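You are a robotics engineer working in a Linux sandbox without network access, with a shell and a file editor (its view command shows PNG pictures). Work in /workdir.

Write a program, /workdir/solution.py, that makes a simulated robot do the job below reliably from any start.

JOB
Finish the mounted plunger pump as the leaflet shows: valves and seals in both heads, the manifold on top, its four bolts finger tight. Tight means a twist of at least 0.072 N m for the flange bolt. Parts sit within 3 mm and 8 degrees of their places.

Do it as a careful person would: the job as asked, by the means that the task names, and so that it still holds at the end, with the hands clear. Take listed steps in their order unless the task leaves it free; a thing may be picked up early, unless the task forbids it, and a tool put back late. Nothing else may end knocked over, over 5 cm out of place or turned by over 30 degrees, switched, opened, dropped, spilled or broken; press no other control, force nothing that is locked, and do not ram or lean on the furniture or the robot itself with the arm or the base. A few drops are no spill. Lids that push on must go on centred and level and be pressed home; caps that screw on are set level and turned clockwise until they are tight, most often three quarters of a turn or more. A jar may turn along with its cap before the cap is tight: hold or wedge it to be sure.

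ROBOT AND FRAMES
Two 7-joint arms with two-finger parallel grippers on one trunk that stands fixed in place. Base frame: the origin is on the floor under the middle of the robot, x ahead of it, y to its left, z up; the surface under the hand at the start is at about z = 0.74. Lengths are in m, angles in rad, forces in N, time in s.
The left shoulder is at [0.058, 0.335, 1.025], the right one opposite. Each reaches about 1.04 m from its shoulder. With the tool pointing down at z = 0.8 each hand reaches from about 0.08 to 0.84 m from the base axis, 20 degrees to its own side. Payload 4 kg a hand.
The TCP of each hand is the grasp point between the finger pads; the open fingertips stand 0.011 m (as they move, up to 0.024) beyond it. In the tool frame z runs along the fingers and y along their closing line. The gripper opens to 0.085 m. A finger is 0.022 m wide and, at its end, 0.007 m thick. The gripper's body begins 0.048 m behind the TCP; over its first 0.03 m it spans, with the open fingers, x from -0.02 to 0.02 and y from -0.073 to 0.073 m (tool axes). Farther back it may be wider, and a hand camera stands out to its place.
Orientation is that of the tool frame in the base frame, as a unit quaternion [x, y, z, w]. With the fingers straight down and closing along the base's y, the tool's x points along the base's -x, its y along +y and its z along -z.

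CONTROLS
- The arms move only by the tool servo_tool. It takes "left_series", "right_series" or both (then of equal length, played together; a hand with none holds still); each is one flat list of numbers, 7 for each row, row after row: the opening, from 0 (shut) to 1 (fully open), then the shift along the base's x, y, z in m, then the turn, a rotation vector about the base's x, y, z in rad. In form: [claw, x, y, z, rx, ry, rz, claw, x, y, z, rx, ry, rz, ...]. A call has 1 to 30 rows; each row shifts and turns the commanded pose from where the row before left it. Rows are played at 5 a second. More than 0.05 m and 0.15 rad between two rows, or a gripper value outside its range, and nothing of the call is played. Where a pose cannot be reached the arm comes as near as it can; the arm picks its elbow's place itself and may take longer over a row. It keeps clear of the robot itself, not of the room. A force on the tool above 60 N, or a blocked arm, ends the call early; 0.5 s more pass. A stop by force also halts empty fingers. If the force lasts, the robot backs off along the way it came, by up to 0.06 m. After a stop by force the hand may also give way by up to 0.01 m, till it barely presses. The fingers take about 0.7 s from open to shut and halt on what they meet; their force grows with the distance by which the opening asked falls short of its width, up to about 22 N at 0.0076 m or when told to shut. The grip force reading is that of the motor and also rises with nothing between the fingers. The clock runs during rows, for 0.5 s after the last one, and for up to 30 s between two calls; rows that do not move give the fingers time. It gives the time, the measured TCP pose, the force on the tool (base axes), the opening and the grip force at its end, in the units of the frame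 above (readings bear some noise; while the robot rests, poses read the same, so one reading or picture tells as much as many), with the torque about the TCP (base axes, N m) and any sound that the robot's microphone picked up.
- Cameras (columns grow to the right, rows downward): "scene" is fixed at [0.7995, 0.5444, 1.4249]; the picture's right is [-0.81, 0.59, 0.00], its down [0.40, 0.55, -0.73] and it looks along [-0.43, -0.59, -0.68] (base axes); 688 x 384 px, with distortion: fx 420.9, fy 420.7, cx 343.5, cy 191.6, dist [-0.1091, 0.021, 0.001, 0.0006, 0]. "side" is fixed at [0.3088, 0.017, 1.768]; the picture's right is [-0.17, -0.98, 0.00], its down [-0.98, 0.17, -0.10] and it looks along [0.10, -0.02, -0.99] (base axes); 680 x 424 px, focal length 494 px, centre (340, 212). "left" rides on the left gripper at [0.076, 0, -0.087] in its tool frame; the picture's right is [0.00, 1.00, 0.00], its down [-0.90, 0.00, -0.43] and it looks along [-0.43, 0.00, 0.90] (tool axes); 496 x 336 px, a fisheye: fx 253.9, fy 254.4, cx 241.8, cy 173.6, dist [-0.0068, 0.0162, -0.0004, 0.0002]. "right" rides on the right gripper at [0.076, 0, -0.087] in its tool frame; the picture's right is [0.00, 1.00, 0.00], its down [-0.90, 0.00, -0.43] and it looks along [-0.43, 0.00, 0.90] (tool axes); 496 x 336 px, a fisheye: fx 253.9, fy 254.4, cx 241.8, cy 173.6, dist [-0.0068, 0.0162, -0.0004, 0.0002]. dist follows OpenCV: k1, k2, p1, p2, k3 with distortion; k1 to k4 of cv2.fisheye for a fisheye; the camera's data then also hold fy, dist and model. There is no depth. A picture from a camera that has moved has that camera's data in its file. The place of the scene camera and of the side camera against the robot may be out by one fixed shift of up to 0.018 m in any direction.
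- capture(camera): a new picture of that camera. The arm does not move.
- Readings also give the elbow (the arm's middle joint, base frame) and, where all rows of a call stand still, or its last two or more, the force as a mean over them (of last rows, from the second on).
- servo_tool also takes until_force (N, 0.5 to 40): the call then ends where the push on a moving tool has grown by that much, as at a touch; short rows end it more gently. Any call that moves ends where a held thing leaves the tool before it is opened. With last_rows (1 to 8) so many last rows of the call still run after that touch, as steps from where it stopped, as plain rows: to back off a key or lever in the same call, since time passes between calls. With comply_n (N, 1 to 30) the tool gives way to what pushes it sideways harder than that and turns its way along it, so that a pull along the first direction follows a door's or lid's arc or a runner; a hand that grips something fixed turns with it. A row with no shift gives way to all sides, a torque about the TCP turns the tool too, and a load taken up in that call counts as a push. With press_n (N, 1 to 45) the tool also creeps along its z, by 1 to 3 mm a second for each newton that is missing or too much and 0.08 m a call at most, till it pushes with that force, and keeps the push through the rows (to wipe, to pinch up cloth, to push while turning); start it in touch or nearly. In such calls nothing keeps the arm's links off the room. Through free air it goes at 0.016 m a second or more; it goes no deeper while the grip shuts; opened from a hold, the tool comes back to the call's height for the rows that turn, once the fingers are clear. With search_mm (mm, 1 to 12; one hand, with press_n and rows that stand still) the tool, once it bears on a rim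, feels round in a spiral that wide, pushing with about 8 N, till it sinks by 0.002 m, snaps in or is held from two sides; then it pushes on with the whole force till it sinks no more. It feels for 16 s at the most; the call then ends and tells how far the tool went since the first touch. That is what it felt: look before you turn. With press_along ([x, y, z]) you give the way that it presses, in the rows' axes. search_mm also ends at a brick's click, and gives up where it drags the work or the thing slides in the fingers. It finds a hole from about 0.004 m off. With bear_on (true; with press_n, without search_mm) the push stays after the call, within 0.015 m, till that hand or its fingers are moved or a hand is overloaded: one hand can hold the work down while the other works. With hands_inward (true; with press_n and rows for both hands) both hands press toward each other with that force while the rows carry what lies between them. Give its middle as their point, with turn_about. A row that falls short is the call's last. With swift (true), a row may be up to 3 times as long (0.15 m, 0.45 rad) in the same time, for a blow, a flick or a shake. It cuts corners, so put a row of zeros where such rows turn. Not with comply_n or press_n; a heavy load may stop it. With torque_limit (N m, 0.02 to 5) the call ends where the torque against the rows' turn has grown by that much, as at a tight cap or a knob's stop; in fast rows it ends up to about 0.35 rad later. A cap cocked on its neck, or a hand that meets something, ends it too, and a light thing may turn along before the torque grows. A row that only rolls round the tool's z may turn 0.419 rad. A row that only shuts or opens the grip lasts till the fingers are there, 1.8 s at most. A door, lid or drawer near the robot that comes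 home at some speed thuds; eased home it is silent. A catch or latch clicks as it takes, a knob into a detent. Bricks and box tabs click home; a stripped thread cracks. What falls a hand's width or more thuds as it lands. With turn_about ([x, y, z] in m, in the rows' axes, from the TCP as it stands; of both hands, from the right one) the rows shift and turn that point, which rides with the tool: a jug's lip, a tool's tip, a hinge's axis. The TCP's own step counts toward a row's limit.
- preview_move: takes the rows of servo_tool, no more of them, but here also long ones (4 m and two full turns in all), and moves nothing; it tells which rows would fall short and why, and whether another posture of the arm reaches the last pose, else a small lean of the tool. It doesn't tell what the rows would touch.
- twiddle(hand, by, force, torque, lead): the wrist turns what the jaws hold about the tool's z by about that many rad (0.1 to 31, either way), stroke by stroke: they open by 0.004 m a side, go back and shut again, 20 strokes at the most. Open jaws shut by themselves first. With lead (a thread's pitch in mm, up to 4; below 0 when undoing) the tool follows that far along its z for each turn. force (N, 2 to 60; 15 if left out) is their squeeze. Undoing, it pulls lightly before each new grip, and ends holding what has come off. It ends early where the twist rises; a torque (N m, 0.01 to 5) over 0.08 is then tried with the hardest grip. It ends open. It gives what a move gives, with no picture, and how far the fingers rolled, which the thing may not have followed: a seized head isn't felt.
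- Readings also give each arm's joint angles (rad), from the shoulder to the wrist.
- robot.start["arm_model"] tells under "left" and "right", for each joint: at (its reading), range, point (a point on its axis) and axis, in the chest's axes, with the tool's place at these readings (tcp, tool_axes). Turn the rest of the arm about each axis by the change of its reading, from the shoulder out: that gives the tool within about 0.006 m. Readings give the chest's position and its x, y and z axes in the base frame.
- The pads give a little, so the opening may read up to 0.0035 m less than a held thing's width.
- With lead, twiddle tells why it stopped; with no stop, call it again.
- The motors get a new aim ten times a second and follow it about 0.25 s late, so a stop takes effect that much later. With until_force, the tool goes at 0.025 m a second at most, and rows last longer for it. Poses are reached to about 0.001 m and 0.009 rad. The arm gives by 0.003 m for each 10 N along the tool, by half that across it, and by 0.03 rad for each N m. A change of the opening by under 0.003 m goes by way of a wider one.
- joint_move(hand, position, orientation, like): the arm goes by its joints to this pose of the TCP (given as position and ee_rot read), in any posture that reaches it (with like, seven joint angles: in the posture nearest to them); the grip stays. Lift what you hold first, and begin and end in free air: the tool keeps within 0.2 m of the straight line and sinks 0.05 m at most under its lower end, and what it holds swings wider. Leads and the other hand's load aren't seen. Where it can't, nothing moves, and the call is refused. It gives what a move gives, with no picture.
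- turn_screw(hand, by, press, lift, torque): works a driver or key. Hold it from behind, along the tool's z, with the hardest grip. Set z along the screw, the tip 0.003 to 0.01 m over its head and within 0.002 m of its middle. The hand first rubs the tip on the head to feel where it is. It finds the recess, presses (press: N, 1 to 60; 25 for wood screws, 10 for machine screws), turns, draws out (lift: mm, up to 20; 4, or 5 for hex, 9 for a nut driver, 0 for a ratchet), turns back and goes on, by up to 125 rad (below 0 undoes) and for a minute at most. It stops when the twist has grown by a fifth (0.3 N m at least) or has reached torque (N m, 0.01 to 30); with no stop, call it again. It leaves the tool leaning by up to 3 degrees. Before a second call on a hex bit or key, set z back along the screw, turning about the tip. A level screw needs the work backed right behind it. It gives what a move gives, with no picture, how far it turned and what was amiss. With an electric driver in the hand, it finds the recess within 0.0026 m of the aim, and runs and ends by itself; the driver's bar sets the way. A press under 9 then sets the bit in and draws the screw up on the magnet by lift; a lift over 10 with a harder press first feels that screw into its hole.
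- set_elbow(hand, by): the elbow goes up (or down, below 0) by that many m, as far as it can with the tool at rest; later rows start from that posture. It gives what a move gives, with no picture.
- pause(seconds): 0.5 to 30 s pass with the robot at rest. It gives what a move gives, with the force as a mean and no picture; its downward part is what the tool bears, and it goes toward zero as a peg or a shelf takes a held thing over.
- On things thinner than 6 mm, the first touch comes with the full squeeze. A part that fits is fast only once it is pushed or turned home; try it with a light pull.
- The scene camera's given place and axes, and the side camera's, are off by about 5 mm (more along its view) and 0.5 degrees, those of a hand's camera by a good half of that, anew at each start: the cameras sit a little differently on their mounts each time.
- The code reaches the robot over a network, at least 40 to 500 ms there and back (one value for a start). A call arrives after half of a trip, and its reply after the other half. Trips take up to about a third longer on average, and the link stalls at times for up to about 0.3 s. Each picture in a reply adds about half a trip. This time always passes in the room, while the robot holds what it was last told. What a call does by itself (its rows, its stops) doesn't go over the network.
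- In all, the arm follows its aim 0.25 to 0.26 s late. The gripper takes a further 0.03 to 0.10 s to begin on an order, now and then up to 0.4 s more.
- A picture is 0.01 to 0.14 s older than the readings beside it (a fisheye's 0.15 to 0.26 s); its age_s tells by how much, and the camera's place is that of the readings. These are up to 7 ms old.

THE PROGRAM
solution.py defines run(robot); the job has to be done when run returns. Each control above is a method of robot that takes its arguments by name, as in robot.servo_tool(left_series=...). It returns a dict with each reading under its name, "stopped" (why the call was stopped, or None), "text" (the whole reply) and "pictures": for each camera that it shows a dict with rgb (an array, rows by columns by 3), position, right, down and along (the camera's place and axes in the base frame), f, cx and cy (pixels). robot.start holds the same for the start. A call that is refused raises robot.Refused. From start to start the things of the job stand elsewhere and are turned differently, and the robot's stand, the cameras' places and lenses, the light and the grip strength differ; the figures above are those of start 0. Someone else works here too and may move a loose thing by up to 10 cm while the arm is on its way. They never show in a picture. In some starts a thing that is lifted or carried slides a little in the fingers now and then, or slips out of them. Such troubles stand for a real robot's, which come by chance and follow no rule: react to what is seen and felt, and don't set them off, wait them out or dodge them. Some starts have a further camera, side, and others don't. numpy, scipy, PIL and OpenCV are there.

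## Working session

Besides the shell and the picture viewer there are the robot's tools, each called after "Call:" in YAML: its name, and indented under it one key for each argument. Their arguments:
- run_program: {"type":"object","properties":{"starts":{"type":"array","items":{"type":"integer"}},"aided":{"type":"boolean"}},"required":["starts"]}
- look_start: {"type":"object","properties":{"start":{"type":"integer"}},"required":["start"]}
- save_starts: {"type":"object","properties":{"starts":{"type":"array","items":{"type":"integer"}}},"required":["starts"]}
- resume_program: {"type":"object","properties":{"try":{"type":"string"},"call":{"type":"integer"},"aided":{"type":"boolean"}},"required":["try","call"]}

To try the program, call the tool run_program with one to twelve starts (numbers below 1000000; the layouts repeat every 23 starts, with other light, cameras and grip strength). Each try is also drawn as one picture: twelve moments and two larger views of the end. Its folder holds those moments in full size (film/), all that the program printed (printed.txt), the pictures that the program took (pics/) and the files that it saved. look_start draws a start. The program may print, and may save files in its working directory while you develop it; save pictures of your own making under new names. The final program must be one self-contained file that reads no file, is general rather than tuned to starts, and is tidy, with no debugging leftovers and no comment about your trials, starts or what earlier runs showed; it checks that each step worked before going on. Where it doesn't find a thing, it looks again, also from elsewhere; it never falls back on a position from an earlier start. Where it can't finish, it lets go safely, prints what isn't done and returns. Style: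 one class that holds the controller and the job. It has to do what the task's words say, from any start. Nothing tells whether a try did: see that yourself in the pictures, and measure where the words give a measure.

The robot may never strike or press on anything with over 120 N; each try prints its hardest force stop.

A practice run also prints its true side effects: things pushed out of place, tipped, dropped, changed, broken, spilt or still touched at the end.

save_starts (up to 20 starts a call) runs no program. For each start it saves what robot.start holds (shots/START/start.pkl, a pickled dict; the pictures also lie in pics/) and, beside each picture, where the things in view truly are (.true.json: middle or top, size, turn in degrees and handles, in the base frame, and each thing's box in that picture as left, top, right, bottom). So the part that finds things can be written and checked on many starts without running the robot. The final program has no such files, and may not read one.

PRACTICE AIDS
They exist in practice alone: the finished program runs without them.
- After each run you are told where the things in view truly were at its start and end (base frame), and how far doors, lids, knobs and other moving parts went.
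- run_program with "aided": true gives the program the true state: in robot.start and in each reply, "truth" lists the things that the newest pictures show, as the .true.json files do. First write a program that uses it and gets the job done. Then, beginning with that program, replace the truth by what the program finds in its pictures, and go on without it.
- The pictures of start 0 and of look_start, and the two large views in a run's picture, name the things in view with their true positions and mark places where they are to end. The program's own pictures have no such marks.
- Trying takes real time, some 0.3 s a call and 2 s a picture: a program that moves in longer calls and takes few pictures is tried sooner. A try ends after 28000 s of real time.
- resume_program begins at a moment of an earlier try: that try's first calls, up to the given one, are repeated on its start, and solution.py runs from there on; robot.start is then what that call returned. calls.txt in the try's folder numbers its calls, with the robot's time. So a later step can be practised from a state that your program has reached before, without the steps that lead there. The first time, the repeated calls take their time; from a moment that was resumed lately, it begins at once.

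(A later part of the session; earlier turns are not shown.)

Call:
run_program:
  starts: [345,347,348,349,350,351,352,353,354,355,356,362]
  aided: true

```text
start 345: the program ran to its end; ended at 990 s after 433 calls; force stops 0; side effects: none; picture: runs/021_start345/film.png
truly, at the start (base frame, m): blue suction valve middle [0.551, 0.252, 0.75], turned 137.0 degrees; white delivery valve middle [0.609, 0.136, 0.75], turned -57.0 degrees; black port seal middle [0.47, 0.291, 0.753], turned -95.0 degrees; blue suction valve middle [0.306, 0.046, 0.75], turned -126.0 degrees; white delivery valve middle [0.354, 0.091, 0.75], turned 103.0 degrees; black port seal middle [0.474, 0.337, 0.753], turned -95.0 degrees; delivery manifold middle [0.335, -0.169, 0.764], turned -95.0 degrees; flange bolt middle [0.527, -0.221, 0.761], turned 31.0 degrees; flange bolt middle [0.634, -0.093, 0.761], turned 6.0 degrees; flange bolt middle [0.655, -0.04, 0.761], turned 166.0 degrees; flange bolt middle [0.49, -0.155, 0.761], turned -121.0 degrees; red valve dish middle [0.432, 0.317, 0.746], turned -95.0 degrees; drilled bolt block middle [0.455, -0.25, 0.754], turned -90.0 degrees
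truly, at the end (base frame, m): blue suction valve middle [0.525, 0.171, 0.803], turned 132.0 degrees; white delivery valve middle [0.525, -0.071, 0.822], turned -42.0 degrees; black port seal middle [0.525, -0.071, 0.823], turned -90.0 degrees; blue suction valve middle [0.525, -0.07, 0.803], turned -129.0 degrees; white delivery valve middle [0.525, 0.171, 0.822], turned 148.0 degrees; black port seal middle [0.525, 0.171, 0.823], turned -86.0 degrees; delivery manifold middle [0.526, 0.032, 0.845], turned -90.0 degrees; flange bolt middle [0.552, -0.071, 0.833], turned 6.0 degrees; flange bolt middle [0.552, 0.171, 0.833], turned -63.0 degrees; flange bolt middle [0.498, -0.071, 0.833], turned 146.0 degrees; flange bolt middle [0.498, 0.171, 0.833], turned -143.0 degrees; red valve dish middle [0.433, 0.317, 0.746], turned -96.0 degrees; drilled bolt block middle [0.455, -0.25, 0.754], turned -90.0 degrees
[  985.0] The pump is finished.

start 347: the program did not end by itself; ended at 93 s after 50 calls; force stops 0; side effects: none; picture: runs/021_start347/film.png
truly, at the start (base frame, m): blue suction valve middle [0.628, 0.112, 0.75], turned -169.0 degrees; white delivery valve middle [0.508, 0.217, 0.75], turned -25.0 degrees; black port seal middle [0.672, 0.246, 0.753], turned -101.0 degrees; blue suction valve middle [0.525, 0.015, 0.75], turned 45.0 degrees; white delivery valve middle [0.551, 0.083, 0.75], turned -24.0 degrees; black port seal middle [0.68, 0.291, 0.753], turned -101.0 degrees; delivery manifold middle [0.408, -0.111, 0.764], turned 80.0 degrees; flange bolt middle [0.724, -0.328, 0.761], turned 110.0 degrees; flange bolt middle [0.593, -0.234, 0.761], turned 152.0 degrees; flange bolt middle [0.627, -0.234, 0.761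], turned -97.0 degrees; flange bolt middle [0.411, -0.321, 0.761], turned 61.0 degrees; drilled bolt block middle [0.555, -0.35, 0.754], turned -90.0 degrees; red valve dish middle [0.637, 0.276, 0.746], turned -101.0 degrees
truly, at the end (base frame, m): blue suction valve middle [0.628, 0.112, 0.75], turned -169.0 degrees; white delivery valve middle [0.508, 0.217, 0.75], turned -25.0 degrees; black port seal middle [0.672, 0.246, 0.753], turned -101.0 degrees; blue suction valve middle [0.525, 0.015, 0.75], turned 45.0 degrees; white delivery valve middle [0.551, 0.083, 0.75], turned -24.0 degrees; black port seal middle [0.68, 0.291, 0.753], turned -101.0 degrees; delivery manifold middle [0.408, -0.111, 0.764], turned 80.0 degrees; flange bolt middle [0.724, -0.328, 0.761], turned 110.0 degrees; flange bolt middle [0.593, -0.234, 0.761], turned 152.0 degrees; flange bolt middle [0.627, -0.234, 0.761], turned -97.0 degrees; flange bolt middle [0.411, -0.321, 0.761], turned 61.0 degrees; drilled bolt block middle [0.555, -0.35, 0.754], turned -90.0 degrees; pump leaflet middle [0.874, -0.015, 0.873], turned -85.0 degrees; red valve dish middle [0.637, 0.276, 0.746], turned -101.0 degrees

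start 348: the program ran to its end; ended at 1016 s after 422 calls; force stops 0; side effects: none; picture: runs/021_start348/film.png
truly, at the start (base frame, m): blue suction valve middle [0.274, 0.634, 0.75], turned -33.0 degrees; white delivery valve middle [0.267, 0.559, 0.75], turned -122.0 degrees; black port seal middle [0.487, 0.632, 0.753], turned -87.0 degrees; blue suction valve middle [0.519, 0.524, 0.75], turned 0.0 degrees; white delivery valve middle [0.616, 0.597, 0.75], turned 105.0 degrees; black port seal middle [0.485, 0.677, 0.753], turned -87.0 degrees; delivery manifold middle [0.344, 0.33, 0.764], turned -103.0 degrees; flange bolt middle [0.371, 0.019, 0.761], turned -166.0 degrees; flange bolt middle [0.602, 0.041, 0.761], turned -55.0 degrees; flange bolt middle [0.566, 0.136, 0.761], turned 158.0 degrees; flange bolt middle [0.467, 0.215, 0.761], turned 124.0 degrees; drilled bolt block middle [0.455, 0.05, 0.754], turned -90.0 degrees; red valve dish middle [0.446, 0.653, 0.746], turned -87.0 degrees
truly, at the end (base frame, m): blue suction valve middle [0.525, 0.229, 0.803], turned -33.0 degrees; white delivery valve middle [0.525, 0.471, 0.822], turned -122.0 degrees; black port seal middle [0.525, 0.229, 0.823], turned -89.0 degrees; blue suction valve middle [0.525, 0.471, 0.803], turned -2.0 degrees; white delivery valve middle [0.525, 0.229, 0.822], turned 105.0 degrees; black port seal middle [0.526, 0.471, 0.823], turned -89.0 degrees; delivery manifold middle [0.526, 0.333, 0.845], turned -90.0 degrees; flange bolt middle [0.552, 0.471, 0.833], turned 173.0 degrees; flange bolt middle [0.552, 0.229, 0.833], turned -67.0 degrees; flange bolt middle [0.498, 0.229, 0.833], turned 128.0 degrees; flange bolt middle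 [0.498, 0.471, 0.833], turned 92.0 degrees; red valve dish middle [0.446, 0.653, 0.746], turned -87.0 degrees
[ 1012.2] The pump is finished.

start 349: the program ran to its end; ended at 1294 s after 485 calls; force stops 0; side effects: none; picture: runs/021_start349/film.png
truly, at the start (base frame, m): blue suction valve middle [0.448, 0.048, 0.75], turned 103.0 degrees; white delivery valve middle [0.476, -0.012, 0.75], turned 33.0 degrees; black port seal middle [0.463, 0.178, 0.753], turned -104.0 degrees; blue suction valve middle [0.54, 0.062, 0.75], turned 115.0 degrees; white delivery valve middle [0.492, 0.046, 0.75], turned -138.0 degrees; black port seal middle [0.474, 0.222, 0.753], turned -104.0 degrees; delivery manifold middle [0.366, -0.093, 0.764], turned -92.0 degrees; flange bolt middle [0.434, -0.26, 0.761], turned -22.0 degrees; flange bolt middle [0.669, -0.24, 0.761], turned 27.0 degrees; flange bolt middle [0.438, -0.125, 0.761], turned 51.0 degrees; flange bolt middle [0.633, -0.256, 0.761], turned -70.0 degrees; red valve dish middle [0.43, 0.21, 0.746], turned -104.0 degrees; pump leaflet middle [0.786, 0.034, 0.873], turned -85.0 degrees; drilled bolt block middle [0.505, -0.4, 0.754], turned -90.0 degrees
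truly, at the end (base frame, m): blue suction valve middle [0.575, -0.221, 0.803], turned 115.0 degrees; white delivery valve middle [0.575, -0.221, 0.822], turned 30.0 degrees; black port seal middle [0.463, 0.178, 0.753], turned -104.0 degrees; blue suction valve middle [0.575, 0.021, 0.803], turned 119.0 degrees; white delivery valve middle [0.602, 0.05, 0.749], turned -62.0 degrees; black port seal middle [0.474, 0.222, 0.753], turned -104.0 degrees; delivery manifold middle [0.366, -0.093, 0.764], turned -92.0 degrees; flange bolt middle [0.434, -0.26, 0.761], turned -22.0 degrees; flange bolt middle [0.669, -0.24, 0.761], turned 27.0 degrees; flange bolt middle [0.438, -0.125, 0.761], turned 51.0 degrees; flange bolt middle [0.633, -0.256, 0.761], turned -70.0 degrees; drilled bolt block middle [0.505, -0.4, 0.754], turned -90.0 degrees; red valve dish middle [0.43, 0.21, 0.746], turned -104.0 degrees
[ 1287.7] Not finished (too many attempts at one step). Still to fit: white delivery valve, port seal, port seal, manifold, flange bolt, flange bolt, flange bolt, flange bolt. Bolts not tight: 4.

start 350: the program ran to its end; ended at 943 s after 428 calls; force stops 0; side effects: none; picture: runs/021_start350/film.png
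truly, at the start (base frame, m): blue suction valve middle [0.408, 0.131, 0.75], turned -76.0 degrees; white delivery valve middle [0.547, 0.23, 0.75], turned -83.0 degrees; black port seal middle [0.485, 0.267, 0.753], turned -90.0 degrees; blue suction valve middle [0.415, 0.165, 0.75], turned 96.0 degrees; white delivery valve middle [0.514, 0.172, 0.75], turned 115.0 degrees; black port seal middle [0.485, 0.313, 0.753], turned -90.0 degrees; delivery manifold middle [0.299, 0.066, 0.764], turned -88.0 degrees; flange bolt middle [0.337, -0.194, 0.761], turned -11.0 degrees; flange bolt middle [0.445, -0.154, 0.761], turned 57.0 degrees; flange bolt middle [0.574, -0.197, 0.761], turned -133.0 degrees; flange bolt middle [0.308, -0.423, 0.761], turned -63.0 degrees; drilled bolt block middle [0.455, -0.3, 0.754], turned -90.0 degrees; red valve dish middle [0.445, 0.29, 0.746], turned -90.0 degrees; pump leaflet middle [0.75, 0.118, 0.873], turned -110.0 degrees
truly, at the end (base frame, m): blue suction valve middle [0.525, -0.121, 0.803], turned -75.0 degrees; white delivery valve middle [0.525, -0.121, 0.822], turned -82.0 degrees; black port seal middle [0.524, -0.121, 0.823], turned -105.0 degrees; blue suction valve middle [0.525, 0.121, 0.803], turned 95.0 degrees; white delivery valve middle [0.525, 0.121, 0.822], turned 136.0 degrees; black port seal middle [0.525, 0.121, 0.823], turned -98.0 degrees; delivery manifold middle [0.525, -0.018, 0.845], turned -90.0 degrees; flange bolt middle [0.498, -0.121, 0.833], turned -34.0 degrees; flange bolt middle [0.552, 0.121, 0.833], turned 38.0 degrees; flange bolt middle [0.552, -0.121, 0.833], turned -83.0 degrees; drilled bolt block middle [0.455, -0.3, 0.754], turned -90.0 degrees; red valve dish middle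 [0.445, 0.29, 0.746], turned -90.0 degrees
[  938.5] The pump is finished.

start 351: the program ran to its end; ended at 1069 s after 448 calls; force stops 0; side effects: none; picture: runs/021_start351/film.png
truly, at the start (base frame, m): blue suction valve middle [0.353, 0.007, 0.75], turned -153.0 degrees; white delivery valve middle [0.371, 0.277, 0.75], turned 138.0 degrees; black port seal middle [0.58, 0.246, 0.753], turned -99.0 degrees; blue suction valve middle [0.539, 0.149, 0.75], turned -162.0 degrees; white delivery valve middle [0.591, 0.436, 0.75], turned -74.0 degrees; black port seal middle [0.587, 0.292, 0.753], turned -99.0 degrees; delivery manifold middle [0.417, -0.017, 0.764], turned -90.0 degrees; flange bolt middle [0.481, -0.131, 0.761], turned 0.0 degrees; flange bolt middle [0.613, -0.238, 0.761], turned -127.0 degrees; flange bolt middle [0.488, -0.033, 0.761], turned -49.0 degrees; flange bolt middle [0.524, -0.173, 0.761], turned 52.0 degrees; red valve dish middle [0.544, 0.275, 0.746], turned -99.0 degrees; drilled bolt block middle [0.579, -0.297, 0.754], turned -74.0 degrees; pump leaflet middle [0.811, 0.023, 0.873], turned -97.0 degrees
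truly, at the end (base frame, m): blue suction valve middle [0.625, -0.121, 0.803], turned -155.0 degrees; white delivery valve middle [0.625, 0.121, 0.822], turned 141.0 degrees; black port seal middle [0.625, -0.12, 0.823], turned -94.0 degrees; blue suction valve middle [0.625, 0.121, 0.803], turned -157.0 degrees; black port seal middle [0.625, 0.122, 0.823], turned -103.0 degrees; delivery manifold middle [0.626, -0.017, 0.845], turned -90.0 degrees; flange bolt middle [0.598, -0.121, 0.833], turned -36.0 degrees; flange bolt middle [0.652, 0.121, 0.833], turned -150.0 degrees; flange bolt middle [0.598, 0.121, 0.833], turned -80.0 degrees; flange bolt middle [0.652, -0.121, 0.833], turned 13.0 degrees; red valve dish middle [0.544, 0.275, 0.746], turned -99.0 degrees; drilled bolt block middle [0.579, -0.298, 0.754], turned -74.0 degrees
[ 1063.6] The pump is finished.

start 352: the program ran to its end; ended at 1036 s after 456 calls; force stops 0; side effects: none; picture: runs/021_start352/film.png
truly, at the start (base frame, m): blue suction valve middle [0.545, 0.405, 0.75], turned -56.0 degrees; white delivery valve middle [0.514, 0.15, 0.75], turned 47.0 degrees; black port seal middle [0.595, 0.269, 0.753], turned -94.0 degrees; blue suction valve middle [0.584, 0.152, 0.75], turned -62.0 degrees; white delivery valve middle [0.52, 0.096, 0.75], turned 133.0 degrees; black port seal middle [0.598, 0.315, 0.753], turned -94.0 degrees; delivery manifold middle [0.393, 0.02, 0.764], turned -91.0 degrees; flange bolt middle [0.524, -0.116, 0.761], turned 42.0 degrees; flange bolt middle [0.471, -0.361, 0.761], turned -110.0 degrees; flange bolt middle [0.472, -0.041, 0.761], turned 123.0 degrees; flange bolt middle [0.522, -0.169, 0.761], turned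 -132.0 degrees; drilled bolt block middle [0.555, -0.3, 0.754], turned -90.0 degrees; red valve dish middle [0.556, 0.295, 0.746], turned -94.0 degrees; pump leaflet middle [0.771, 0.132, 0.873], turned -87.0 degrees
truly, at the end (base frame, m): blue suction valve middle [0.625, -0.121, 0.803], turned -17.0 degrees; white delivery valve middle [0.625, -0.121, 0.822], turned 105.0 degrees; black port seal middle [0.625, -0.12, 0.823], turned -66.0 degrees; blue suction valve middle [0.625, 0.121, 0.803], turned -51.0 degrees; white delivery valve middle [0.625, 0.121, 0.822], turned 176.0 degrees; black port seal middle [0.626, 0.122, 0.823], turned -90.0 degrees; delivery manifold middle [0.625, -0.017, 0.845], turned -90.0 degrees; flange bolt middle [0.598, 0.121, 0.833], turned 31.0 degrees; flange bolt middle [0.652, -0.121, 0.833], turned -131.0 degrees; flange bolt middle [0.652, 0.121, 0.833], turned 109.0 degrees; flange bolt middle [0.598, -0.121, 0.833], turned -152.0 degrees; drilled bolt block middle [0.555, -0.3, 0.754], turned -90.0 degrees; red valve dish middle [0.556, 0.295, 0.746], turned -94.0 degrees
[ 1031.3] The pump is finished.

start 353: the program ran to its end; ended at 1092 s after 493 calls; force stops 0; side effects: none; picture: runs/021_start353/film.png
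truly, at the start (base frame, m): blue suction valve middle [0.609, 0.42, 0.75], turned 60.0 degrees; white delivery valve middle [0.506, 0.215, 0.753], turned 166.0 degrees; black port seal middle [0.541, 0.263, 0.753], turned -87.0 degrees; blue suction valve middle [0.632, 0.196, 0.75], turned 59.0 degrees; white delivery valve middle [0.434, 0.133, 0.75], turned 55.0 degrees; black port seal middle [0.539, 0.309, 0.753], turned -87.0 degrees; delivery manifold middle [0.349, -0.048, 0.764], turned 87.0 degrees; flange bolt middle [0.581, -0.244, 0.761], turned -68.0 degrees; flange bolt middle [0.546, -0.154, 0.761], turned 13.0 degrees; flange bolt middle [0.627, -0.087, 0.761], turned 120.0 degrees; flange bolt middle [0.701, -0.311, 0.761], turned 4.0 degrees; red valve dish middle [0.5, 0.284, 0.746], turned -87.0 degrees; drilled bolt block middle [0.505, -0.3, 0.754], turned -90.0 degrees; pump leaflet middle [0.796, 0.095, 0.873], turned -89.0 degrees
truly, at the end (base frame, m): white delivery valve middle [0.575, -0.121, 0.822], turned 169.0 degrees; black port seal middle [0.575, 0.121, 0.823], turned -84.0 degrees; blue suction valve middle [0.575, 0.121, 0.803], turned 72.0 degrees; white delivery valve middle [0.575, 0.121, 0.822], turned 73.0 degrees; black port seal middle [0.575, -0.12, 0.823], turned -82.0 degrees; delivery manifold middle [0.575, -0.017, 0.845], turned -90.0 degrees; flange bolt middle [0.548, -0.121, 0.833], turned -102.0 degrees; flange bolt middle [0.602, -0.121, 0.833], turned -7.0 degrees; flange bolt middle [0.548, 0.121, 0.833], turned 39.0 degrees; flange bolt middle [0.602, 0.121, 0.833], turned 5.0 degrees; drilled bolt block middle [0.505, -0.3, 0.754], turned -90.0 degrees; red valve dish middle [0.5, 0.284, 0.746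], turned -87.0 degrees
[ 1087.0] The pump is finished.

start 354: the program ran to its end; ended at 932 s after 427 calls; force stops 0; side effects: none; picture: runs/021_start354/film.png
truly, at the start (base frame, m): blue suction valve middle [0.563, 0.335, 0.75], turned 141.0 degrees; white delivery valve middle [0.336, 0.325, 0.75], turned -168.0 degrees; black port seal middle [0.485, 0.317, 0.753], turned -90.0 degrees; blue suction valve middle [0.371, 0.085, 0.75], turned -31.0 degrees; white delivery valve middle [0.396, 0.492, 0.75], turned -109.0 degrees; black port seal middle [0.485, 0.363, 0.753], turned -90.0 degrees; delivery manifold middle [0.288, 0.11, 0.764], turned -91.0 degrees; flange bolt middle [0.408, -0.045, 0.761], turned 49.0 degrees; flange bolt middle [0.552, -0.233, 0.761], turned 37.0 degrees; flange bolt middle [0.356, -0.174, 0.761], turned -62.0 degrees; flange bolt middle [0.527, -0.315, 0.761], turned 110.0 degrees; red valve dish middle [0.445, 0.34, 0.746], turned -90.0 degrees; drilled bolt block middle [0.455, -0.25, 0.754], turned -90.0 degrees; pump leaflet middle [0.763, 0.127, 0.873], turned -106.0 degrees
truly, at the end (base frame, m): blue suction valve middle [0.525, -0.071, 0.803], turned 137.0 degrees; white delivery valve middle [0.525, -0.071, 0.822], turned -158.0 degrees; black port seal middle [0.525, -0.071, 0.823], turned -89.0 degrees; blue suction valve middle [0.525, 0.171, 0.803], turned -33.0 degrees; white delivery valve middle [0.525, 0.171, 0.822], turned -96.0 degrees; black port seal middle [0.524, 0.171, 0.823], turned -90.0 degrees; delivery manifold middle [0.525, 0.033, 0.845], turned -90.0 degrees; flange bolt middle [0.498, 0.171, 0.833], turned 28.0 degrees; flange bolt middle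 [0.498, -0.071, 0.833], turned 17.0 degrees; flange bolt middle [0.552, 0.171, 0.833], turned -93.0 degrees; flange bolt middle [0.552, -0.071, 0.833], turned 88.0 degrees; red valve dish middle [0.445, 0.34, 0.746], turned -90.0 degrees; drilled bolt block middle [0.455, -0.25, 0.754], turned -90.0 degrees
[  926.9] The pump is finished.

start 355: the program ran to its end; ended at 972 s after 463 calls; force stops 0; side effects: none; picture: runs/021_start355/film.png
truly, at the start (base frame, m): blue suction valve middle [0.319, 0.158, 0.75], turned -133.0 degrees; white delivery valve middle [0.325, 0.011, 0.75], turned -147.0 degrees; black port seal middle [0.55, 0.229, 0.753], turned -68.0 degrees; blue suction valve middle [0.506, 0.201, 0.754], turned -32.0 degrees; white delivery valve middle [0.673, 0.111, 0.75], turned -60.0 degrees; black port seal middle [0.533, 0.272, 0.753], turned -68.0 degrees; delivery manifold middle [0.423, -0.092, 0.764], turned -99.0 degrees; flange bolt middle [0.39, -0.341, 0.761], turned -118.0 degrees; flange bolt middle [0.322, -0.236, 0.761], turned -110.0 degrees; flange bolt middle [0.566, -0.263, 0.761], turned 19.0 degrees; flange bolt middle [0.43, -0.322, 0.761], turned -164.0 degrees; red valve dish middle [0.504, 0.236, 0.746], turned -68.0 degrees; drilled bolt block middle [0.505, -0.35, 0.754], turned -90.0 degrees
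truly, at the end (base frame, m): blue suction valve middle [0.575, -0.17, 0.803], turned -130.0 degrees; white delivery valve middle [0.575, -0.171, 0.822], turned -137.0 degrees; black port seal middle [0.575, -0.171, 0.823], turned -61.0 degrees; blue suction valve middle [0.575, 0.071, 0.803], turned -12.0 degrees; white delivery valve middle [0.575, 0.071, 0.822], turned -53.0 degrees; black port seal middle [0.574, 0.071, 0.823], turned -68.0 degrees; delivery manifold middle [0.574, -0.067, 0.845], turned -90.0 degrees; flange bolt middle [0.602, 0.071, 0.833], turned -136.0 degrees; flange bolt middle [0.602, -0.171, 0.833], turned -127.0 degrees; flange bolt middle [0.548, 0.071, 0.833], turned 1.0 degrees; flange bolt middle [0.548, -0.171, 0.833], turned 173.0 degrees; drilled bolt block middle [0.505, -0.35, 0.754], turned -90.0 degrees; red valve dish middle [0.505, 0.236, 0.746], turned -68.0 degrees
[  966.7] The pump is finished.

start 356: the program ran to its end; ended at 1008 s after 447 calls; force stops 0; side effects: none; picture: runs/021_start356/film.png
truly, at the start (base frame, m): blue suction valve middle [0.301, 0.28, 0.75], turned 38.0 degrees; white delivery valve middle [0.405, 0.249, 0.753], turned 46.0 degrees; black port seal middle [0.485, 0.167, 0.753], turned -90.0 degrees; blue suction valve middle [0.281, 0.055, 0.75], turned 92.0 degrees; white delivery valve middle [0.63, 0.285, 0.75], turned -9.0 degrees; black port seal middle [0.485, 0.213, 0.753], turned -90.0 degrees; delivery manifold middle [0.355, -0.104, 0.764], turned -92.0 degrees; flange bolt middle [0.352, -0.417, 0.761], turned 109.0 degrees; flange bolt middle [0.414, -0.305, 0.761], turned 160.0 degrees; flange bolt middle [0.576, -0.224, 0.761],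 turned 93.0 degrees; flange bolt middle [0.463, -0.312, 0.761], turned 105.0 degrees; red valve dish middle [0.445, 0.19, 0.746], turned -90.0 degrees; pump leaflet middle [0.753, -0.076, 0.873], turned -81.0 degrees; drilled bolt block middle [0.455, -0.4, 0.754], turned -90.0 degrees
truly, at the end (base frame, m): blue suction valve middle [0.525, 0.021, 0.803], turned 53.0 degrees; white delivery valve middle [0.525, -0.221, 0.822], turned 48.0 degrees; black port seal middle [0.526, -0.221, 0.823], turned -90.0 degrees; blue suction valve middle [0.525, -0.221, 0.803], turned 79.0 degrees; white delivery valve middle [0.525, 0.021, 0.822], turned 34.0 degrees; black port seal middle [0.525, 0.021, 0.823], turned -97.0 degrees; delivery manifold middle [0.525, -0.117, 0.845], turned -90.0 degrees; flange bolt middle [0.498, -0.221, 0.833], turned 86.0 degrees; flange bolt middle [0.552, -0.221, 0.833], turned 136.0 degrees; flange bolt middle [0.498, 0.021, 0.833], turned 76.0 degrees; flange bolt middle [0.552, 0.021, 0.833], turned 77.0 degrees; drilled bolt block middle [0.455, -0.4, 0.754], turned -90.0 degrees; red valve dish middle [0.444, 0.19, 0.746], turned -90.0 degrees
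[ 1002.6] The pump is finished.

start 362: the program ran to its end; ended at 1062 s after 464 calls; force stops 0; side effects: none; picture: runs/021_start362/film.png
truly, at the start (base frame, m): blue suction valve middle [0.686, 0.252, 0.75], turned -103.0 degrees; white delivery valve middle [0.385, 0.399, 0.75], turned -83.0 degrees; black port seal middle [0.602, 0.364, 0.753], turned -81.0 degrees; blue suction valve middle [0.472, 0.503, 0.75], turned 1.0 degrees; white delivery valve middle [0.523, 0.438, 0.753], turned -123.0 degrees; black port seal middle [0.595, 0.41, 0.753], turned -81.0 degrees; delivery manifold middle [0.468, 0.095, 0.764], turned 119.0 degrees; flange bolt middle [0.463, -0.105, 0.761], turned 84.0 degrees; flange bolt middle [0.571, -0.115, 0.761], turned -95.0 degrees; flange bolt middle [0.679, 0.013, 0.761], turned -156.0 degrees; flange bolt middle [0.578, -0.318, 0.761], turned 60.0 degrees; red valve dish middle [0.559, 0.381, 0.746], turned -81.0 degrees; drilled bolt block middle [0.555, -0.2, 0.754], turned -90.0 degrees
truly, at the end (base frame, m): blue suction valve middle [0.625, 0.221, 0.803], turned -96.0 degrees; white delivery valve middle [0.625, 0.221, 0.822], turned -55.0 degrees; blue suction valve middle [0.625, -0.021, 0.803], turned 10.0 degrees; white delivery valve middle [0.625, -0.021, 0.822], turned -99.0 degrees; delivery manifold middle [0.625, 0.083, 0.845], turned -90.0 degrees; flange bolt middle [0.652, 0.221, 0.833], turned 63.0 degrees; flange bolt middle [0.598, 0.221, 0.833], turned -108.0 degrees; flange bolt middle [0.598, -0.021, 0.833], turned -177.0 degrees; flange bolt middle [0.652, -0.021, 0.833], turned 36.0 degrees; red valve dish middle [0.559, 0.381, 0.746], turned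 -81.0 degrees; drilled bolt block middle [0.555, -0.2, 0.754], turned -90.0 degrees
[ 1057.5] The pump is finished.
```

```bash
cd /workdir; ls; ls runs | tail -20; wc -l vis.py parts.py geo.py job.py; free -m
```

```text
base.py
cal.py
cal004.pkl
cal007.pkl
core.py
dev.py
drop.py
dump.py
dump.txt
e1.py
e2.py
e3.py
e4.py
ed.py
ex1.py
ex2.py
ex3.py
ex4.py
f0.txt
f1.txt
fake.py
fit2.py
geo.py
geo_old.py
hook.py
job.py
job_old.py
jv.py
lay.py
lv.py
mk.py
mk.sh
mont.py
ov.sh
parts.py
pics
pm.py
pm2.py
pm3.py
runs
shots
slips.py
solution.py
sp.py
start0
t.py
t1.py
t10.py
t11.py
t12.py
t13.py
t14.py
t15.py
t16.py
t17.py
t18.py
t19.py
t2.py
t20.py
t21.py
t22.py
t23.py
t24.py
t25.py
t26.py
t27.py
t28.py
t29.py
t3.py
t30.py
t31.py
t4.py
t5.py
t6.py
t7.py
t8.py
t9.py
v1
v2
vis.py
019_start304
019_start308
019_start312
019_start319
020_start300
020_start308
020_start319
020_start323
021_start345
021_start347
021_start348
021_start349
021_start350
021_start351
021_start352
021_start353
021_start354
021_start355
021_start356
021_start362
  347 vis.py
  208 parts.py
  522 geo.py
  672 job.py
 1749 total
               total        used        free      shared  buff/cache   available
Mem:            3987         359        3443          13         413        3627
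Swap:              0           0           0
```

```bash
cd /workdir; ls runs/021_start347; cat ov.sh; echo ----; tail -30 runs/021_start347/printed.txt | cut -c1-220; echo ---; tail -20 runs/021_start347/out.txt | cut -c1-220; echo; tail -8 runs/021_start347/calls.txt | cut -c1-200
```

```text
calls.txt
film
film.png
log.pkl
out.txt
pics
printed.txt
solution.py
# short overview of a run
grep -vE "#stroke |# block|# dish|#manifold|#pump|#leaflet|#touch|#blue|#insert|#parts|#strokes|#seated|#search" runs/$1/out.txt | sed -e 's/array//g' -e 's/  */ /g' -e 's/[()]//g' -e 's/suction valve//' -e 's/delivery valve//' | cut -c1-${2:-140}
----
---
[   39.7] #pump [ 0.6235 -0.051   0.821  -0.0175] 0.59
[   39.7] #leaflet [ 0.782  -0.028   0.74    0.1047] 0.86
[   92.2] #pump [ 6.25e-01 -4.96e-02  8.21e-01  3.00e-04] [array([ 0.5,  1.9,  1.6, -3.7,  3.5,  0.8]), array([-1.8,  0.9, -0.5, -1.3,  4.2, -0.3])] [80 85 77 69 92 73 94 81 84 89]
[   92.2] # block [ 0.5555 -0.3496  0.768   0.    ] 0.85
[   92.2] # dish [0.635  0.2744 0.753  0.    ] 0.69
[   92.2] #manifold [ 0.4055 -0.1291  0.764  -0.192 ] 0.58

43 81.4 s servo_tool
44 81.8 s capture
45 85.4 s servo_tool
46 85.8 s capture
47 88.2 s servo_tool
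48 88.5 s capture
49 92.2 s servo_tool
50 92.5 s capture
```

```bash
cd /workdir; cat vis.py
```

```text
from functools import lru_cache, partial
from itertools import product
from types import SimpleNamespace as Record

import cv2
import numpy as np
from scipy.ndimage import map_coordinates
from scipy.optimize import least_squares
from scipy.spatial.transform import Rotation

TABLE = 0.740
FLANGE = TABLE + 0.081
HEAD_OFFSET = 0.121
HOLE_OFFSET = 0.0271
HOSE_END = (-0.096, -0.083)
KNOB = -0.176
KERB = TABLE + 0.006
LOOSE_TOP = TABLE + 0.05
BLOCK_TOP = TABLE + 0.028
BLOCK_HOLES = [(x, y) for x in (0.024, -0.024) for y in (0.024, -0.024)]

# Sizes of the things to fit. width: between the jaws; depth: of the fingertips below the top; rest: height of the top
# over the table; seat and rim: heights of the top, and of the rim that it enters, over the head flanges;
# step: between the yaws at which it can be gripped.
PARTS = {
    "blue": Record(radius=0.0074, height=0.020, width=0.0148, depth=0.010, rest=0.020, seat=-0.008, rim=0.0, step=5),
    "white": Record(radius=0.0084, height=0.019, width=0.0168, depth=0.0095, rest=0.019, seat=0.011, rim=0.0, step=5),
    "seal": Record(radius=0.0124, height=0.005, width=0.025, depth=0.0055, rest=0.016, seat=0.005, rim=0.011, step=5),
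    "bolt": Record(radius=0.0072, height=0.042, width=0.0133, depth=0.011, rest=0.042, seat=0.041, rim=0.024, step=5),
}
MANIFOLD = Record(height=0.024, width=0.015, depth=0.014, rest=0.024, seat=0.024, rim=0.011, step=360, balance=-0.038)
# Parts that lie on their side. Their pose is over a point NECK from their top end, with x toward their foot.
# pieces: colour, length and radius of each; rise: the angle that stands them up.
FALLEN = {
    "fallen blue": Record(upright="blue", width=0.0148, height=0.0148, rest=0.0148, step=360, rise=np.pi / 2,
                          pieces=[("blue", 0.012, 0.0074), ("brass", 0.008, 0.0074)]),
    "fallen white": Record(upright="white", width=0.0168, height=0.0168, rest=0.0168, step=360, rise=np.pi / 2,
                           pieces=[("white", 0.012, 0.0084), ("brass", 0.007, 0.0084)]),
    "fallen bolt": Record(upright="bolt", width=0.014, height=0.013, rest=0.013, step=360, rise=np.radians(85),
                          pieces=[("bolt", 0.010, 0.0072), ("bolt", 0.032, 0.004)]),
}
NECK = 0.010
SIZES = {**PARTS, **FALLEN, "manifold": MANIFOLD}
PITCH = 0.00125
THREAD = 0.008
TWIST = 0.15

SIDE = {"left": 1, "right": -1}
SHOULDER = {hand: np.array([0.06, 0.33 * side, 1.025]) for hand, side in SIDE.items()}
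TIP = 0.024
CAMERA = np.array([0.076, 0.0, -0.087 - TIP])
STROKE = 0.085


def upright(kind):
    return FALLEN[kind].upright if kind in FALLEN else kind


def turned(points, yaw):
    """Points (or directions) turned about the vertical; only x and y change."""
    points = np.array(points, float)
    c, s = np.cos(yaw), np.sin(yaw)
    points[..., :2] = points[..., :2] @ np.array([[c, s], [-s, c]])
    return points


def wrapped(angle, period=2 * np.pi):
    return (angle + period / 2) % period - period / 2


def ramp(values, low, high):
    return np.clip((values - low) / (high - low), 0, 1)


def make_view(picture, hand, opening):
    u, _, vt = np.linalg.svd(np.array([picture[k] for k in ("right", "down", "along")]).T)
    rgb = picture["rgb"].astype(np.float32)
    rows, cols = np.indices(rgb.shape[:2])
    aside = np.abs(cols - picture["cx"])
    clear = (rows < 190) | (aside > 110 + 1.3 * (rows - 190)) | ((rows < 275) & (aside < 850 * opening - 3))
    clear &= np.hypot(rows - picture["cy"], cols - picture["cx"]) < 270
    red, green, blue = np.moveaxis(rgb + 4, -1, 0)
    wooden = clear & (red > 1.15 * green) & (red < 1.8 * green) & (green > 1.2 * blue) & (green > 40)
    wood = np.median(rgb[wooden], 0) if wooden.sum() > 500 else (150, 110, 75)
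    return Record(
        hand=hand, tone=np.log((rgb + 4) / np.add(wood, 4)).astype(np.float32),
        soft=cv2.GaussianBlur(16 * np.sqrt(rgb + 4), (0, 0), 0.7), clear=clear.astype(np.float32),
        eye=np.array(picture["position"], float), axes=u @ vt, focal=np.array([picture["f"], picture["fy"]]),
        centre=np.array([picture["cx"], picture["cy"]]), dist=np.array(picture["dist"], float))


def remounted(view, mount):
    """The view with its camera shifted and turned, in its own axes, by the six numbers of mount."""
    moved = Record(**vars(view))
    moved.eye = view.eye + view.axes @ mount[:3]
    moved.axes = view.axes @ Rotation.from_rotvec(mount[3:]).as_matrix()
    return moved


def project(view, points):
    local = (points - view.eye) @ view.axes
    radius = np.hypot(local[..., 0], local[..., 1]) + 1e-12
    angle = np.arctan2(radius, local[..., 2])
    bent = angle * np.polyval([*view.dist[::-1], 1.0], angle * angle)
    return local[..., :2] * (bent / radius)[..., None] * view.focal + view.centre


def grid(centre, half, step):
    """Points of a level plane through centre: rows run along x, columns along y."""
    half = np.broadcast_to(half, 2)
    x, y = (centre[i] + step * np.arange(-round(half[i] / step), round(half[i] / step) + 1) for i in (0, 1))
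    return np.stack(np.broadcast_arrays(x[:, None], y[None], centre[2]), -1)


def plane_pixels(view, plane):
    """Pixels of a grid's points, interpolated between every fourth of them."""
    rows, cols = plane.shape[:2]
    corner, step = plane[0, 0], plane[1, 0, 0] - plane[0, 0, 0]
    x, y = (corner[i] + step * (4 * np.arange(-1, n // 4 + 2) + 1.5) for i, n in enumerate((rows, cols)))
    coarse = project(view, np.stack(np.broadcast_arrays(x[:, None], y[None], corner[2]), -1))
    return cv2.resize(coarse.astype(np.float32), None, fx=4, fy=4)[4:rows + 4, 4:cols + 4]


def sample(image, pixels):
    return cv2.remap(image, pixels.astype(np.float32), None, cv2.INTER_CUBIC)


def sight(view, plane, pixels):
    """How well the view shows each point of a plane: 0 where it does not, more when near and from above."""
    height = view.eye[2] - plane[0, 0, 2]
    squared = (plane[:, :1, 0] - view.eye[0]) ** 2 + (plane[:1, :, 1] - view.eye[1]) ** 2 + height ** 2
    squared = squared.astype(np.float32)
    return (sample(view.clear, pixels) > 0.9) * (float(height) ** 2 / squared) ** 2 / np.sqrt(squared)


def edge_field(view, plane):
    """Edge directions on a plane as complex numbers of doubled angle, and how well the view shows each point."""
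    pixels = plane_pixels(view, plane)
    image = sample(view.soft, pixels)
    scale = view.focal[0] * (plane[1, 0, 0] - plane[0, 0, 0]) / (view.eye[2] - plane[0, 0, 2])
    dx = cv2.Sobel(image, cv2.CV_32F, 0, 1, scale=1 / 8)
    dy = cv2.Sobel(image, cv2.CV_32F, 1, 0, scale=1 / 8)
    xx, yy, xy = (cv2.transform(a * b, np.ones((1, 3))) for a, b in ((dx, dx), (dy, dy), (dx, dy)))
    return (xx - yy + 2j * xy) / (xx + yy + float(6 * scale) ** 2), sight(view, plane, pixels)


def match(field, outline, step):
    """How well the edges around each point of the field follow the outline: 1 at best, 0 by chance."""
    reach = int(np.abs(outline[:, :2]).max() / step) + 2
    kernel = np.zeros((2 * reach + 1, 2 * reach + 1), np.complex64)
    index = np.rint(outline[:, :2] / step).astype(int) + reach
    np.add.at(kernel, (index[:, 0], index[:, 1]), (outline[:, 2] + 1j * outline[:, 3]) ** 2 / len(outline))
    return sum(cv2.filter2D(np.ascontiguousarray(part(field)), -1, np.ascontiguousarray(part(kernel)),
                            borderType=cv2.BORDER_CONSTANT) for part in (np.real, np.imag))


def arc(radius, count, centre=(0, 0), start=0.0, end=2 * np.pi):
    """Outline of an arc. An outline has a row x, y, normal x, normal y for each point."""
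    angle = start + (np.arange(count) + 0.5) / count * (end - start)
    normal = np.c_[np.cos(angle), np.sin(angle)]
    return np.c_[np.array(centre) + radius * normal, normal]


def oval_flange(waist, end, hole):
    """Outline of a two-bolt flange whose holes lie along x."""
    slant = np.arccos((waist - end) / HOLE_OFFSET)
    normal = np.array([np.cos(slant), np.sin(slant)])
    side = np.linspace(waist * normal, end * normal + (HOLE_OFFSET, 0), 14)
    quarter = np.vstack([arc(hole, 10, (HOLE_OFFSET, 0), 0, np.pi), arc(end, 7, (HOLE_OFFSET, 0), 0, slant),
                         arc(waist, 3, (0, 0), slant, np.pi / 2), np.c_[side, np.tile(normal, (14, 1))]])
    return np.vstack([quarter * (a, b, a, b) for a in (1, -1) for b in (1, -1)])


def both_ends(outline):
    return np.vstack([outline + (0, side * HEAD_OFFSET, 0, 0) for side in (1, -1)])


def flange_middles(pose):
    """The middles of the two flanges of the pump or the manifold at that pose."""
    return pose[:3] + turned([(0, -HEAD_OFFSET, 0), (0, HEAD_OFFSET, 0)], pose[3])


def polygon(corners, apothem):
    """Outline of a regular polygon with one flat facing x."""
    along = np.linspace(-0.8, 0.8, 48 // corners) * apothem * np.tan(np.pi / corners)
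    flat = np.c_[np.full_like(along, apothem), along, np.ones_like(along), np.zeros_like(along)]
    return np.vstack([spun(flat, 2 * np.pi * k / corners) for k in range(corners)])


def spun(outline, yaw):
    return np.c_[turned(outline[:, :2], yaw), turned(outline[:, 2:], yaw)]


MANIFOLD_OUTLINE = oval_flange(0.0174, 0.0092, 0.00435)
HEAD_OUTLINE = np.vstack([MANIFOLD_OUTLINE, arc(0.0088, 40)])
BLOCK_OUTLINE = np.vstack([polygon(4, 0.045), *(arc(0.0046, 12, hole) for hole in BLOCK_HOLES)])


def mean_edge_field(views, plane):
    fields, weights = zip(*(edge_field(view, plane) for view in views))
    return sum(f * w for f, w in zip(fields, weights)) / (sum(weights) + 0.7)


def placed(outline, pose):
    """Points and normals of an outline laid level at pose (x, y, z, yaw)."""
    flat = np.zeros((len(outline), 1))
    return turned(np.c_[outline[:, :2], flat], pose[3]) + pose[:3], turned(np.c_[outline[:, 2:], flat], pose[3])


def find_flange_pair(views, outline, centre, half):
    """Best pose of two flanges a head's distance apart on the plane through centre, and its score."""
    step = 0.0015
    plane = grid(centre, half, step)
    field = mean_edge_field(views, plane)
    rim = int(HEAD_OFFSET / step) + 1
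    rows, cols = field.shape
    best = (None, -1.0)
    for coarse in np.radians(np.arange(-90, 90, 5)):
        single = match(field, spun(outline, coarse), step)
        single = np.pad(cv2.dilate(single, np.ones((3, 3))), rim)
        for yaw in coarse + np.radians(np.arange(-3, 3.1, 1)):
            shift = np.rint(turned([0, HEAD_OFFSET / step], yaw)).astype(int)
            a, b = (single[i:i + rows, j:j + cols] for i, j in (rim + shift, rim - shift))
            _, score, _, (col, row) = cv2.minMaxLoc(a + b + np.minimum(a, b))
            if score / 3 > best[1]:
                best = (np.r_[plane[row, col], yaw], score / 3)
    return best


def find_edges(view, points, normals, reach):
    """The colour edge nearest to each point along its normal: its pixel, the normal in the picture, its weight."""
    pixels = project(view, points)
    tangent = project(view, points + 1e-4 * turned(normals, np.pi / 2)) - pixels
    across = np.c_[tangent[:, 1], -tangent[:, 0]] / np.linalg.norm(tangent, axis=1)[:, None]
    steps = np.arange(-reach - 1, reach + 1.01, 0.25)
    lines = pixels[:, None] + steps[:, None] * across[:, None]
    colours = np.stack([map_coordinates(view.soft[..., c], [lines[..., 1], lines[..., 0]], order=1)
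                        for c in range(3)], -1)
    slope = np.linalg.norm(colours[:, 4:] - colours[:, :-4], axis=-1)
    before, here, after = slope[:, :-2], slope[:, 1:-1], slope[:, 2:]
    steps = steps[3:-3]
    merit = ((here >= after) & (here > before)) * np.sqrt(here) * np.exp(-0.5 * (steps / reach) ** 2)
    pick = np.arange(len(points)), merit.argmax(1)
    a, b, c = before[pick], here[pick], after[pick]
    offset = steps[pick[1]] + 0.25 * np.clip(0.5 * (a - c) / (a - 2 * b + c - 1e-9), -1, 1)
    visible = sample(view.clear, pixels[None])[0] > 0.9
    return pixels + offset[:, None] * across, across, visible * (merit.max(1) > 0) * b / (b + 8)


def fit_edges(scene, guess, spread, reaches):
    """Adjust the numbers of guess till the outlines follow the edges in the pictures.

    scene(numbers) gives (view, points, normals) for each picture; spread tells how far each number may be off.
    Returns the numbers and, for each picture, which outline points have found their edge.
    """
    guess, spread = np.array(guess, float), np.array(spread, float)
    change = np.zeros(len(guess))

    def misses(trial, edges):
        return [((project(view, points) - pixels) * across).sum(1)
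                for (view, points, _), (pixels, across, _) in zip(scene(guess + trial * spread), edges)]

    def residuals(trial, edges):
        return np.concatenate([miss * edge[2] for miss, edge in zip(misses(trial, edges), edges)])

    for reach in reaches:
        edges = [find_edges(*item, reach) for item in scene(guess + change * spread)]
        for _ in range(3):
            miss = residuals(change, edges)
            jacobian = np.stack([(residuals(change + 1e-3 * unit, edges) - miss) / 1e-3
                                 for unit in np.eye(len(guess))], 1)
            weighted = jacobian.T / (1 + (5 * miss / reach) ** 2)
            change -= np.linalg.solve(weighted @ jacobian + np.eye(len(guess)), weighted @ miss + change)
    found = [(np.abs(miss) < 0.8) & (edge[2] > 0.25) for miss, edge in zip(misses(change, edges), edges)]
    return guess + change * spread, found


def calibrate(views, pump):
    """Fit the pump's pose and both cameras' mounts: first to the middles of the two heads, then to their edges.

    Returns the pose, the mounts, and for each view the share of the better seen head's edges that fit.
    """
    def heads(numbers):
        return flange_middles(np.r_[numbers[:2], FLANGE, numbers[2]])

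    def mounts(numbers):
        return {"left": numbers[3:9], "right": numbers[9:]}

    def misses(numbers):
        return np.concatenate([(numbers - guess) / spread, *(
            project(remounted(view, mounts(numbers)[view.hand]), heads(numbers)[end]) - pixel
            for view, end, pixel in middles)])

    def scene(numbers):
        points, normals = placed(both_ends(HEAD_OUTLINE), np.r_[numbers[:2], FLANGE, numbers[2]])
        return [(remounted(view, mounts(numbers)[view.hand]), points, normals) for view in views]

    guess = np.r_[pump[[0, 1, 3]], np.zeros(12)]
    spread = np.array([0.01, 0.01, 0.03] + 2 * [0.003, 0.003, 0.005, 0.005, 0.005, 0.005])
    middles = []
    for view, (end, head) in product(views, enumerate(heads(guess))):
        seen, score = find_outline([view], HEAD_OUTLINE, head, 0.05, [pump[3]], 0.001)
        if score > 0.3:
            middles.append((view, end, project(view, seen[:3])))
    rough = least_squares(misses, guess, x_scale=spread, loss="cauchy", f_scale=3).x
    numbers, found = fit_edges(scene, rough, spread, (4, 3, 2, 1.5))
    return np.r_[numbers[:2], FLANGE, numbers[2]], mounts(numbers), np.reshape(found, (len(views), 2, -1)).mean(2).max(1)


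def mean_tone(views, plane):
    """The colour of a plane's points against that of the wood (logarithms of red, green and blue)."""
    total, weights = 0.0, 1e-3
    for view in views:
        pixels = plane_pixels(view, plane)
        weight = sight(view, plane, pixels)[..., None]
        total, weights = total + weight * sample(view.tone, pixels), weights + weight
    return total / weights


def find_outline(views, outline, centre, half, yaws, step=0.0015):
    """Best pose of an outline on the plane through centre, and its score."""
    plane = grid(centre, half, step)
    field = mean_edge_field(views, plane)
    peaks = [cv2.minMaxLoc(match(field, spun(outline, yaw), step)) for yaw in yaws]
    best = np.argmax([peak[1] for peak in peaks])
    col, row = peaks[best][3]
    return np.r_[plane[row, col], yaws[best]], peaks[best][1]


def find_leaflet(views, centre, half):
    """Pose of the leaflet's front edge, where paper begins behind wood, and its score."""
    step = 0.004
    plane = grid(centre, half, step)
    tone = mean_tone(views, plane)
    paper = np.minimum(ramp(tone[..., 2], 0.3, 0.6), ramp(tone[..., 2] - tone[..., 0], 0.15, 0.3))
    best = (None, -1.0)
    for yaw in np.radians(np.arange(-60, 61, 1.5)):
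        x, y, _ = np.moveaxis(turned(grid((0, 0, 0), 0.27, step), -yaw), -1, 0)
        inside = np.abs(y) < 0.21
        behind, before = inside & (x > 0) & (x < 0.016), inside & (x < 0) & (x > -0.016)
        beside = ~inside & (np.abs(y) < 0.26) & (x > 0) & (x < 0.016)
        kernel = behind / behind.sum() - before / before.sum() - 0.5 * beside / beside.sum()
        scores = cv2.filter2D(paper, -1, kernel, borderType=cv2.BORDER_CONSTANT) * (plane[..., 0] > centre[0])
        _, score, _, (col, row) = cv2.minMaxLoc(scores)
        if score > best[1]:
            best = (np.r_[plane[row, col], yaw], score)
    return best
```

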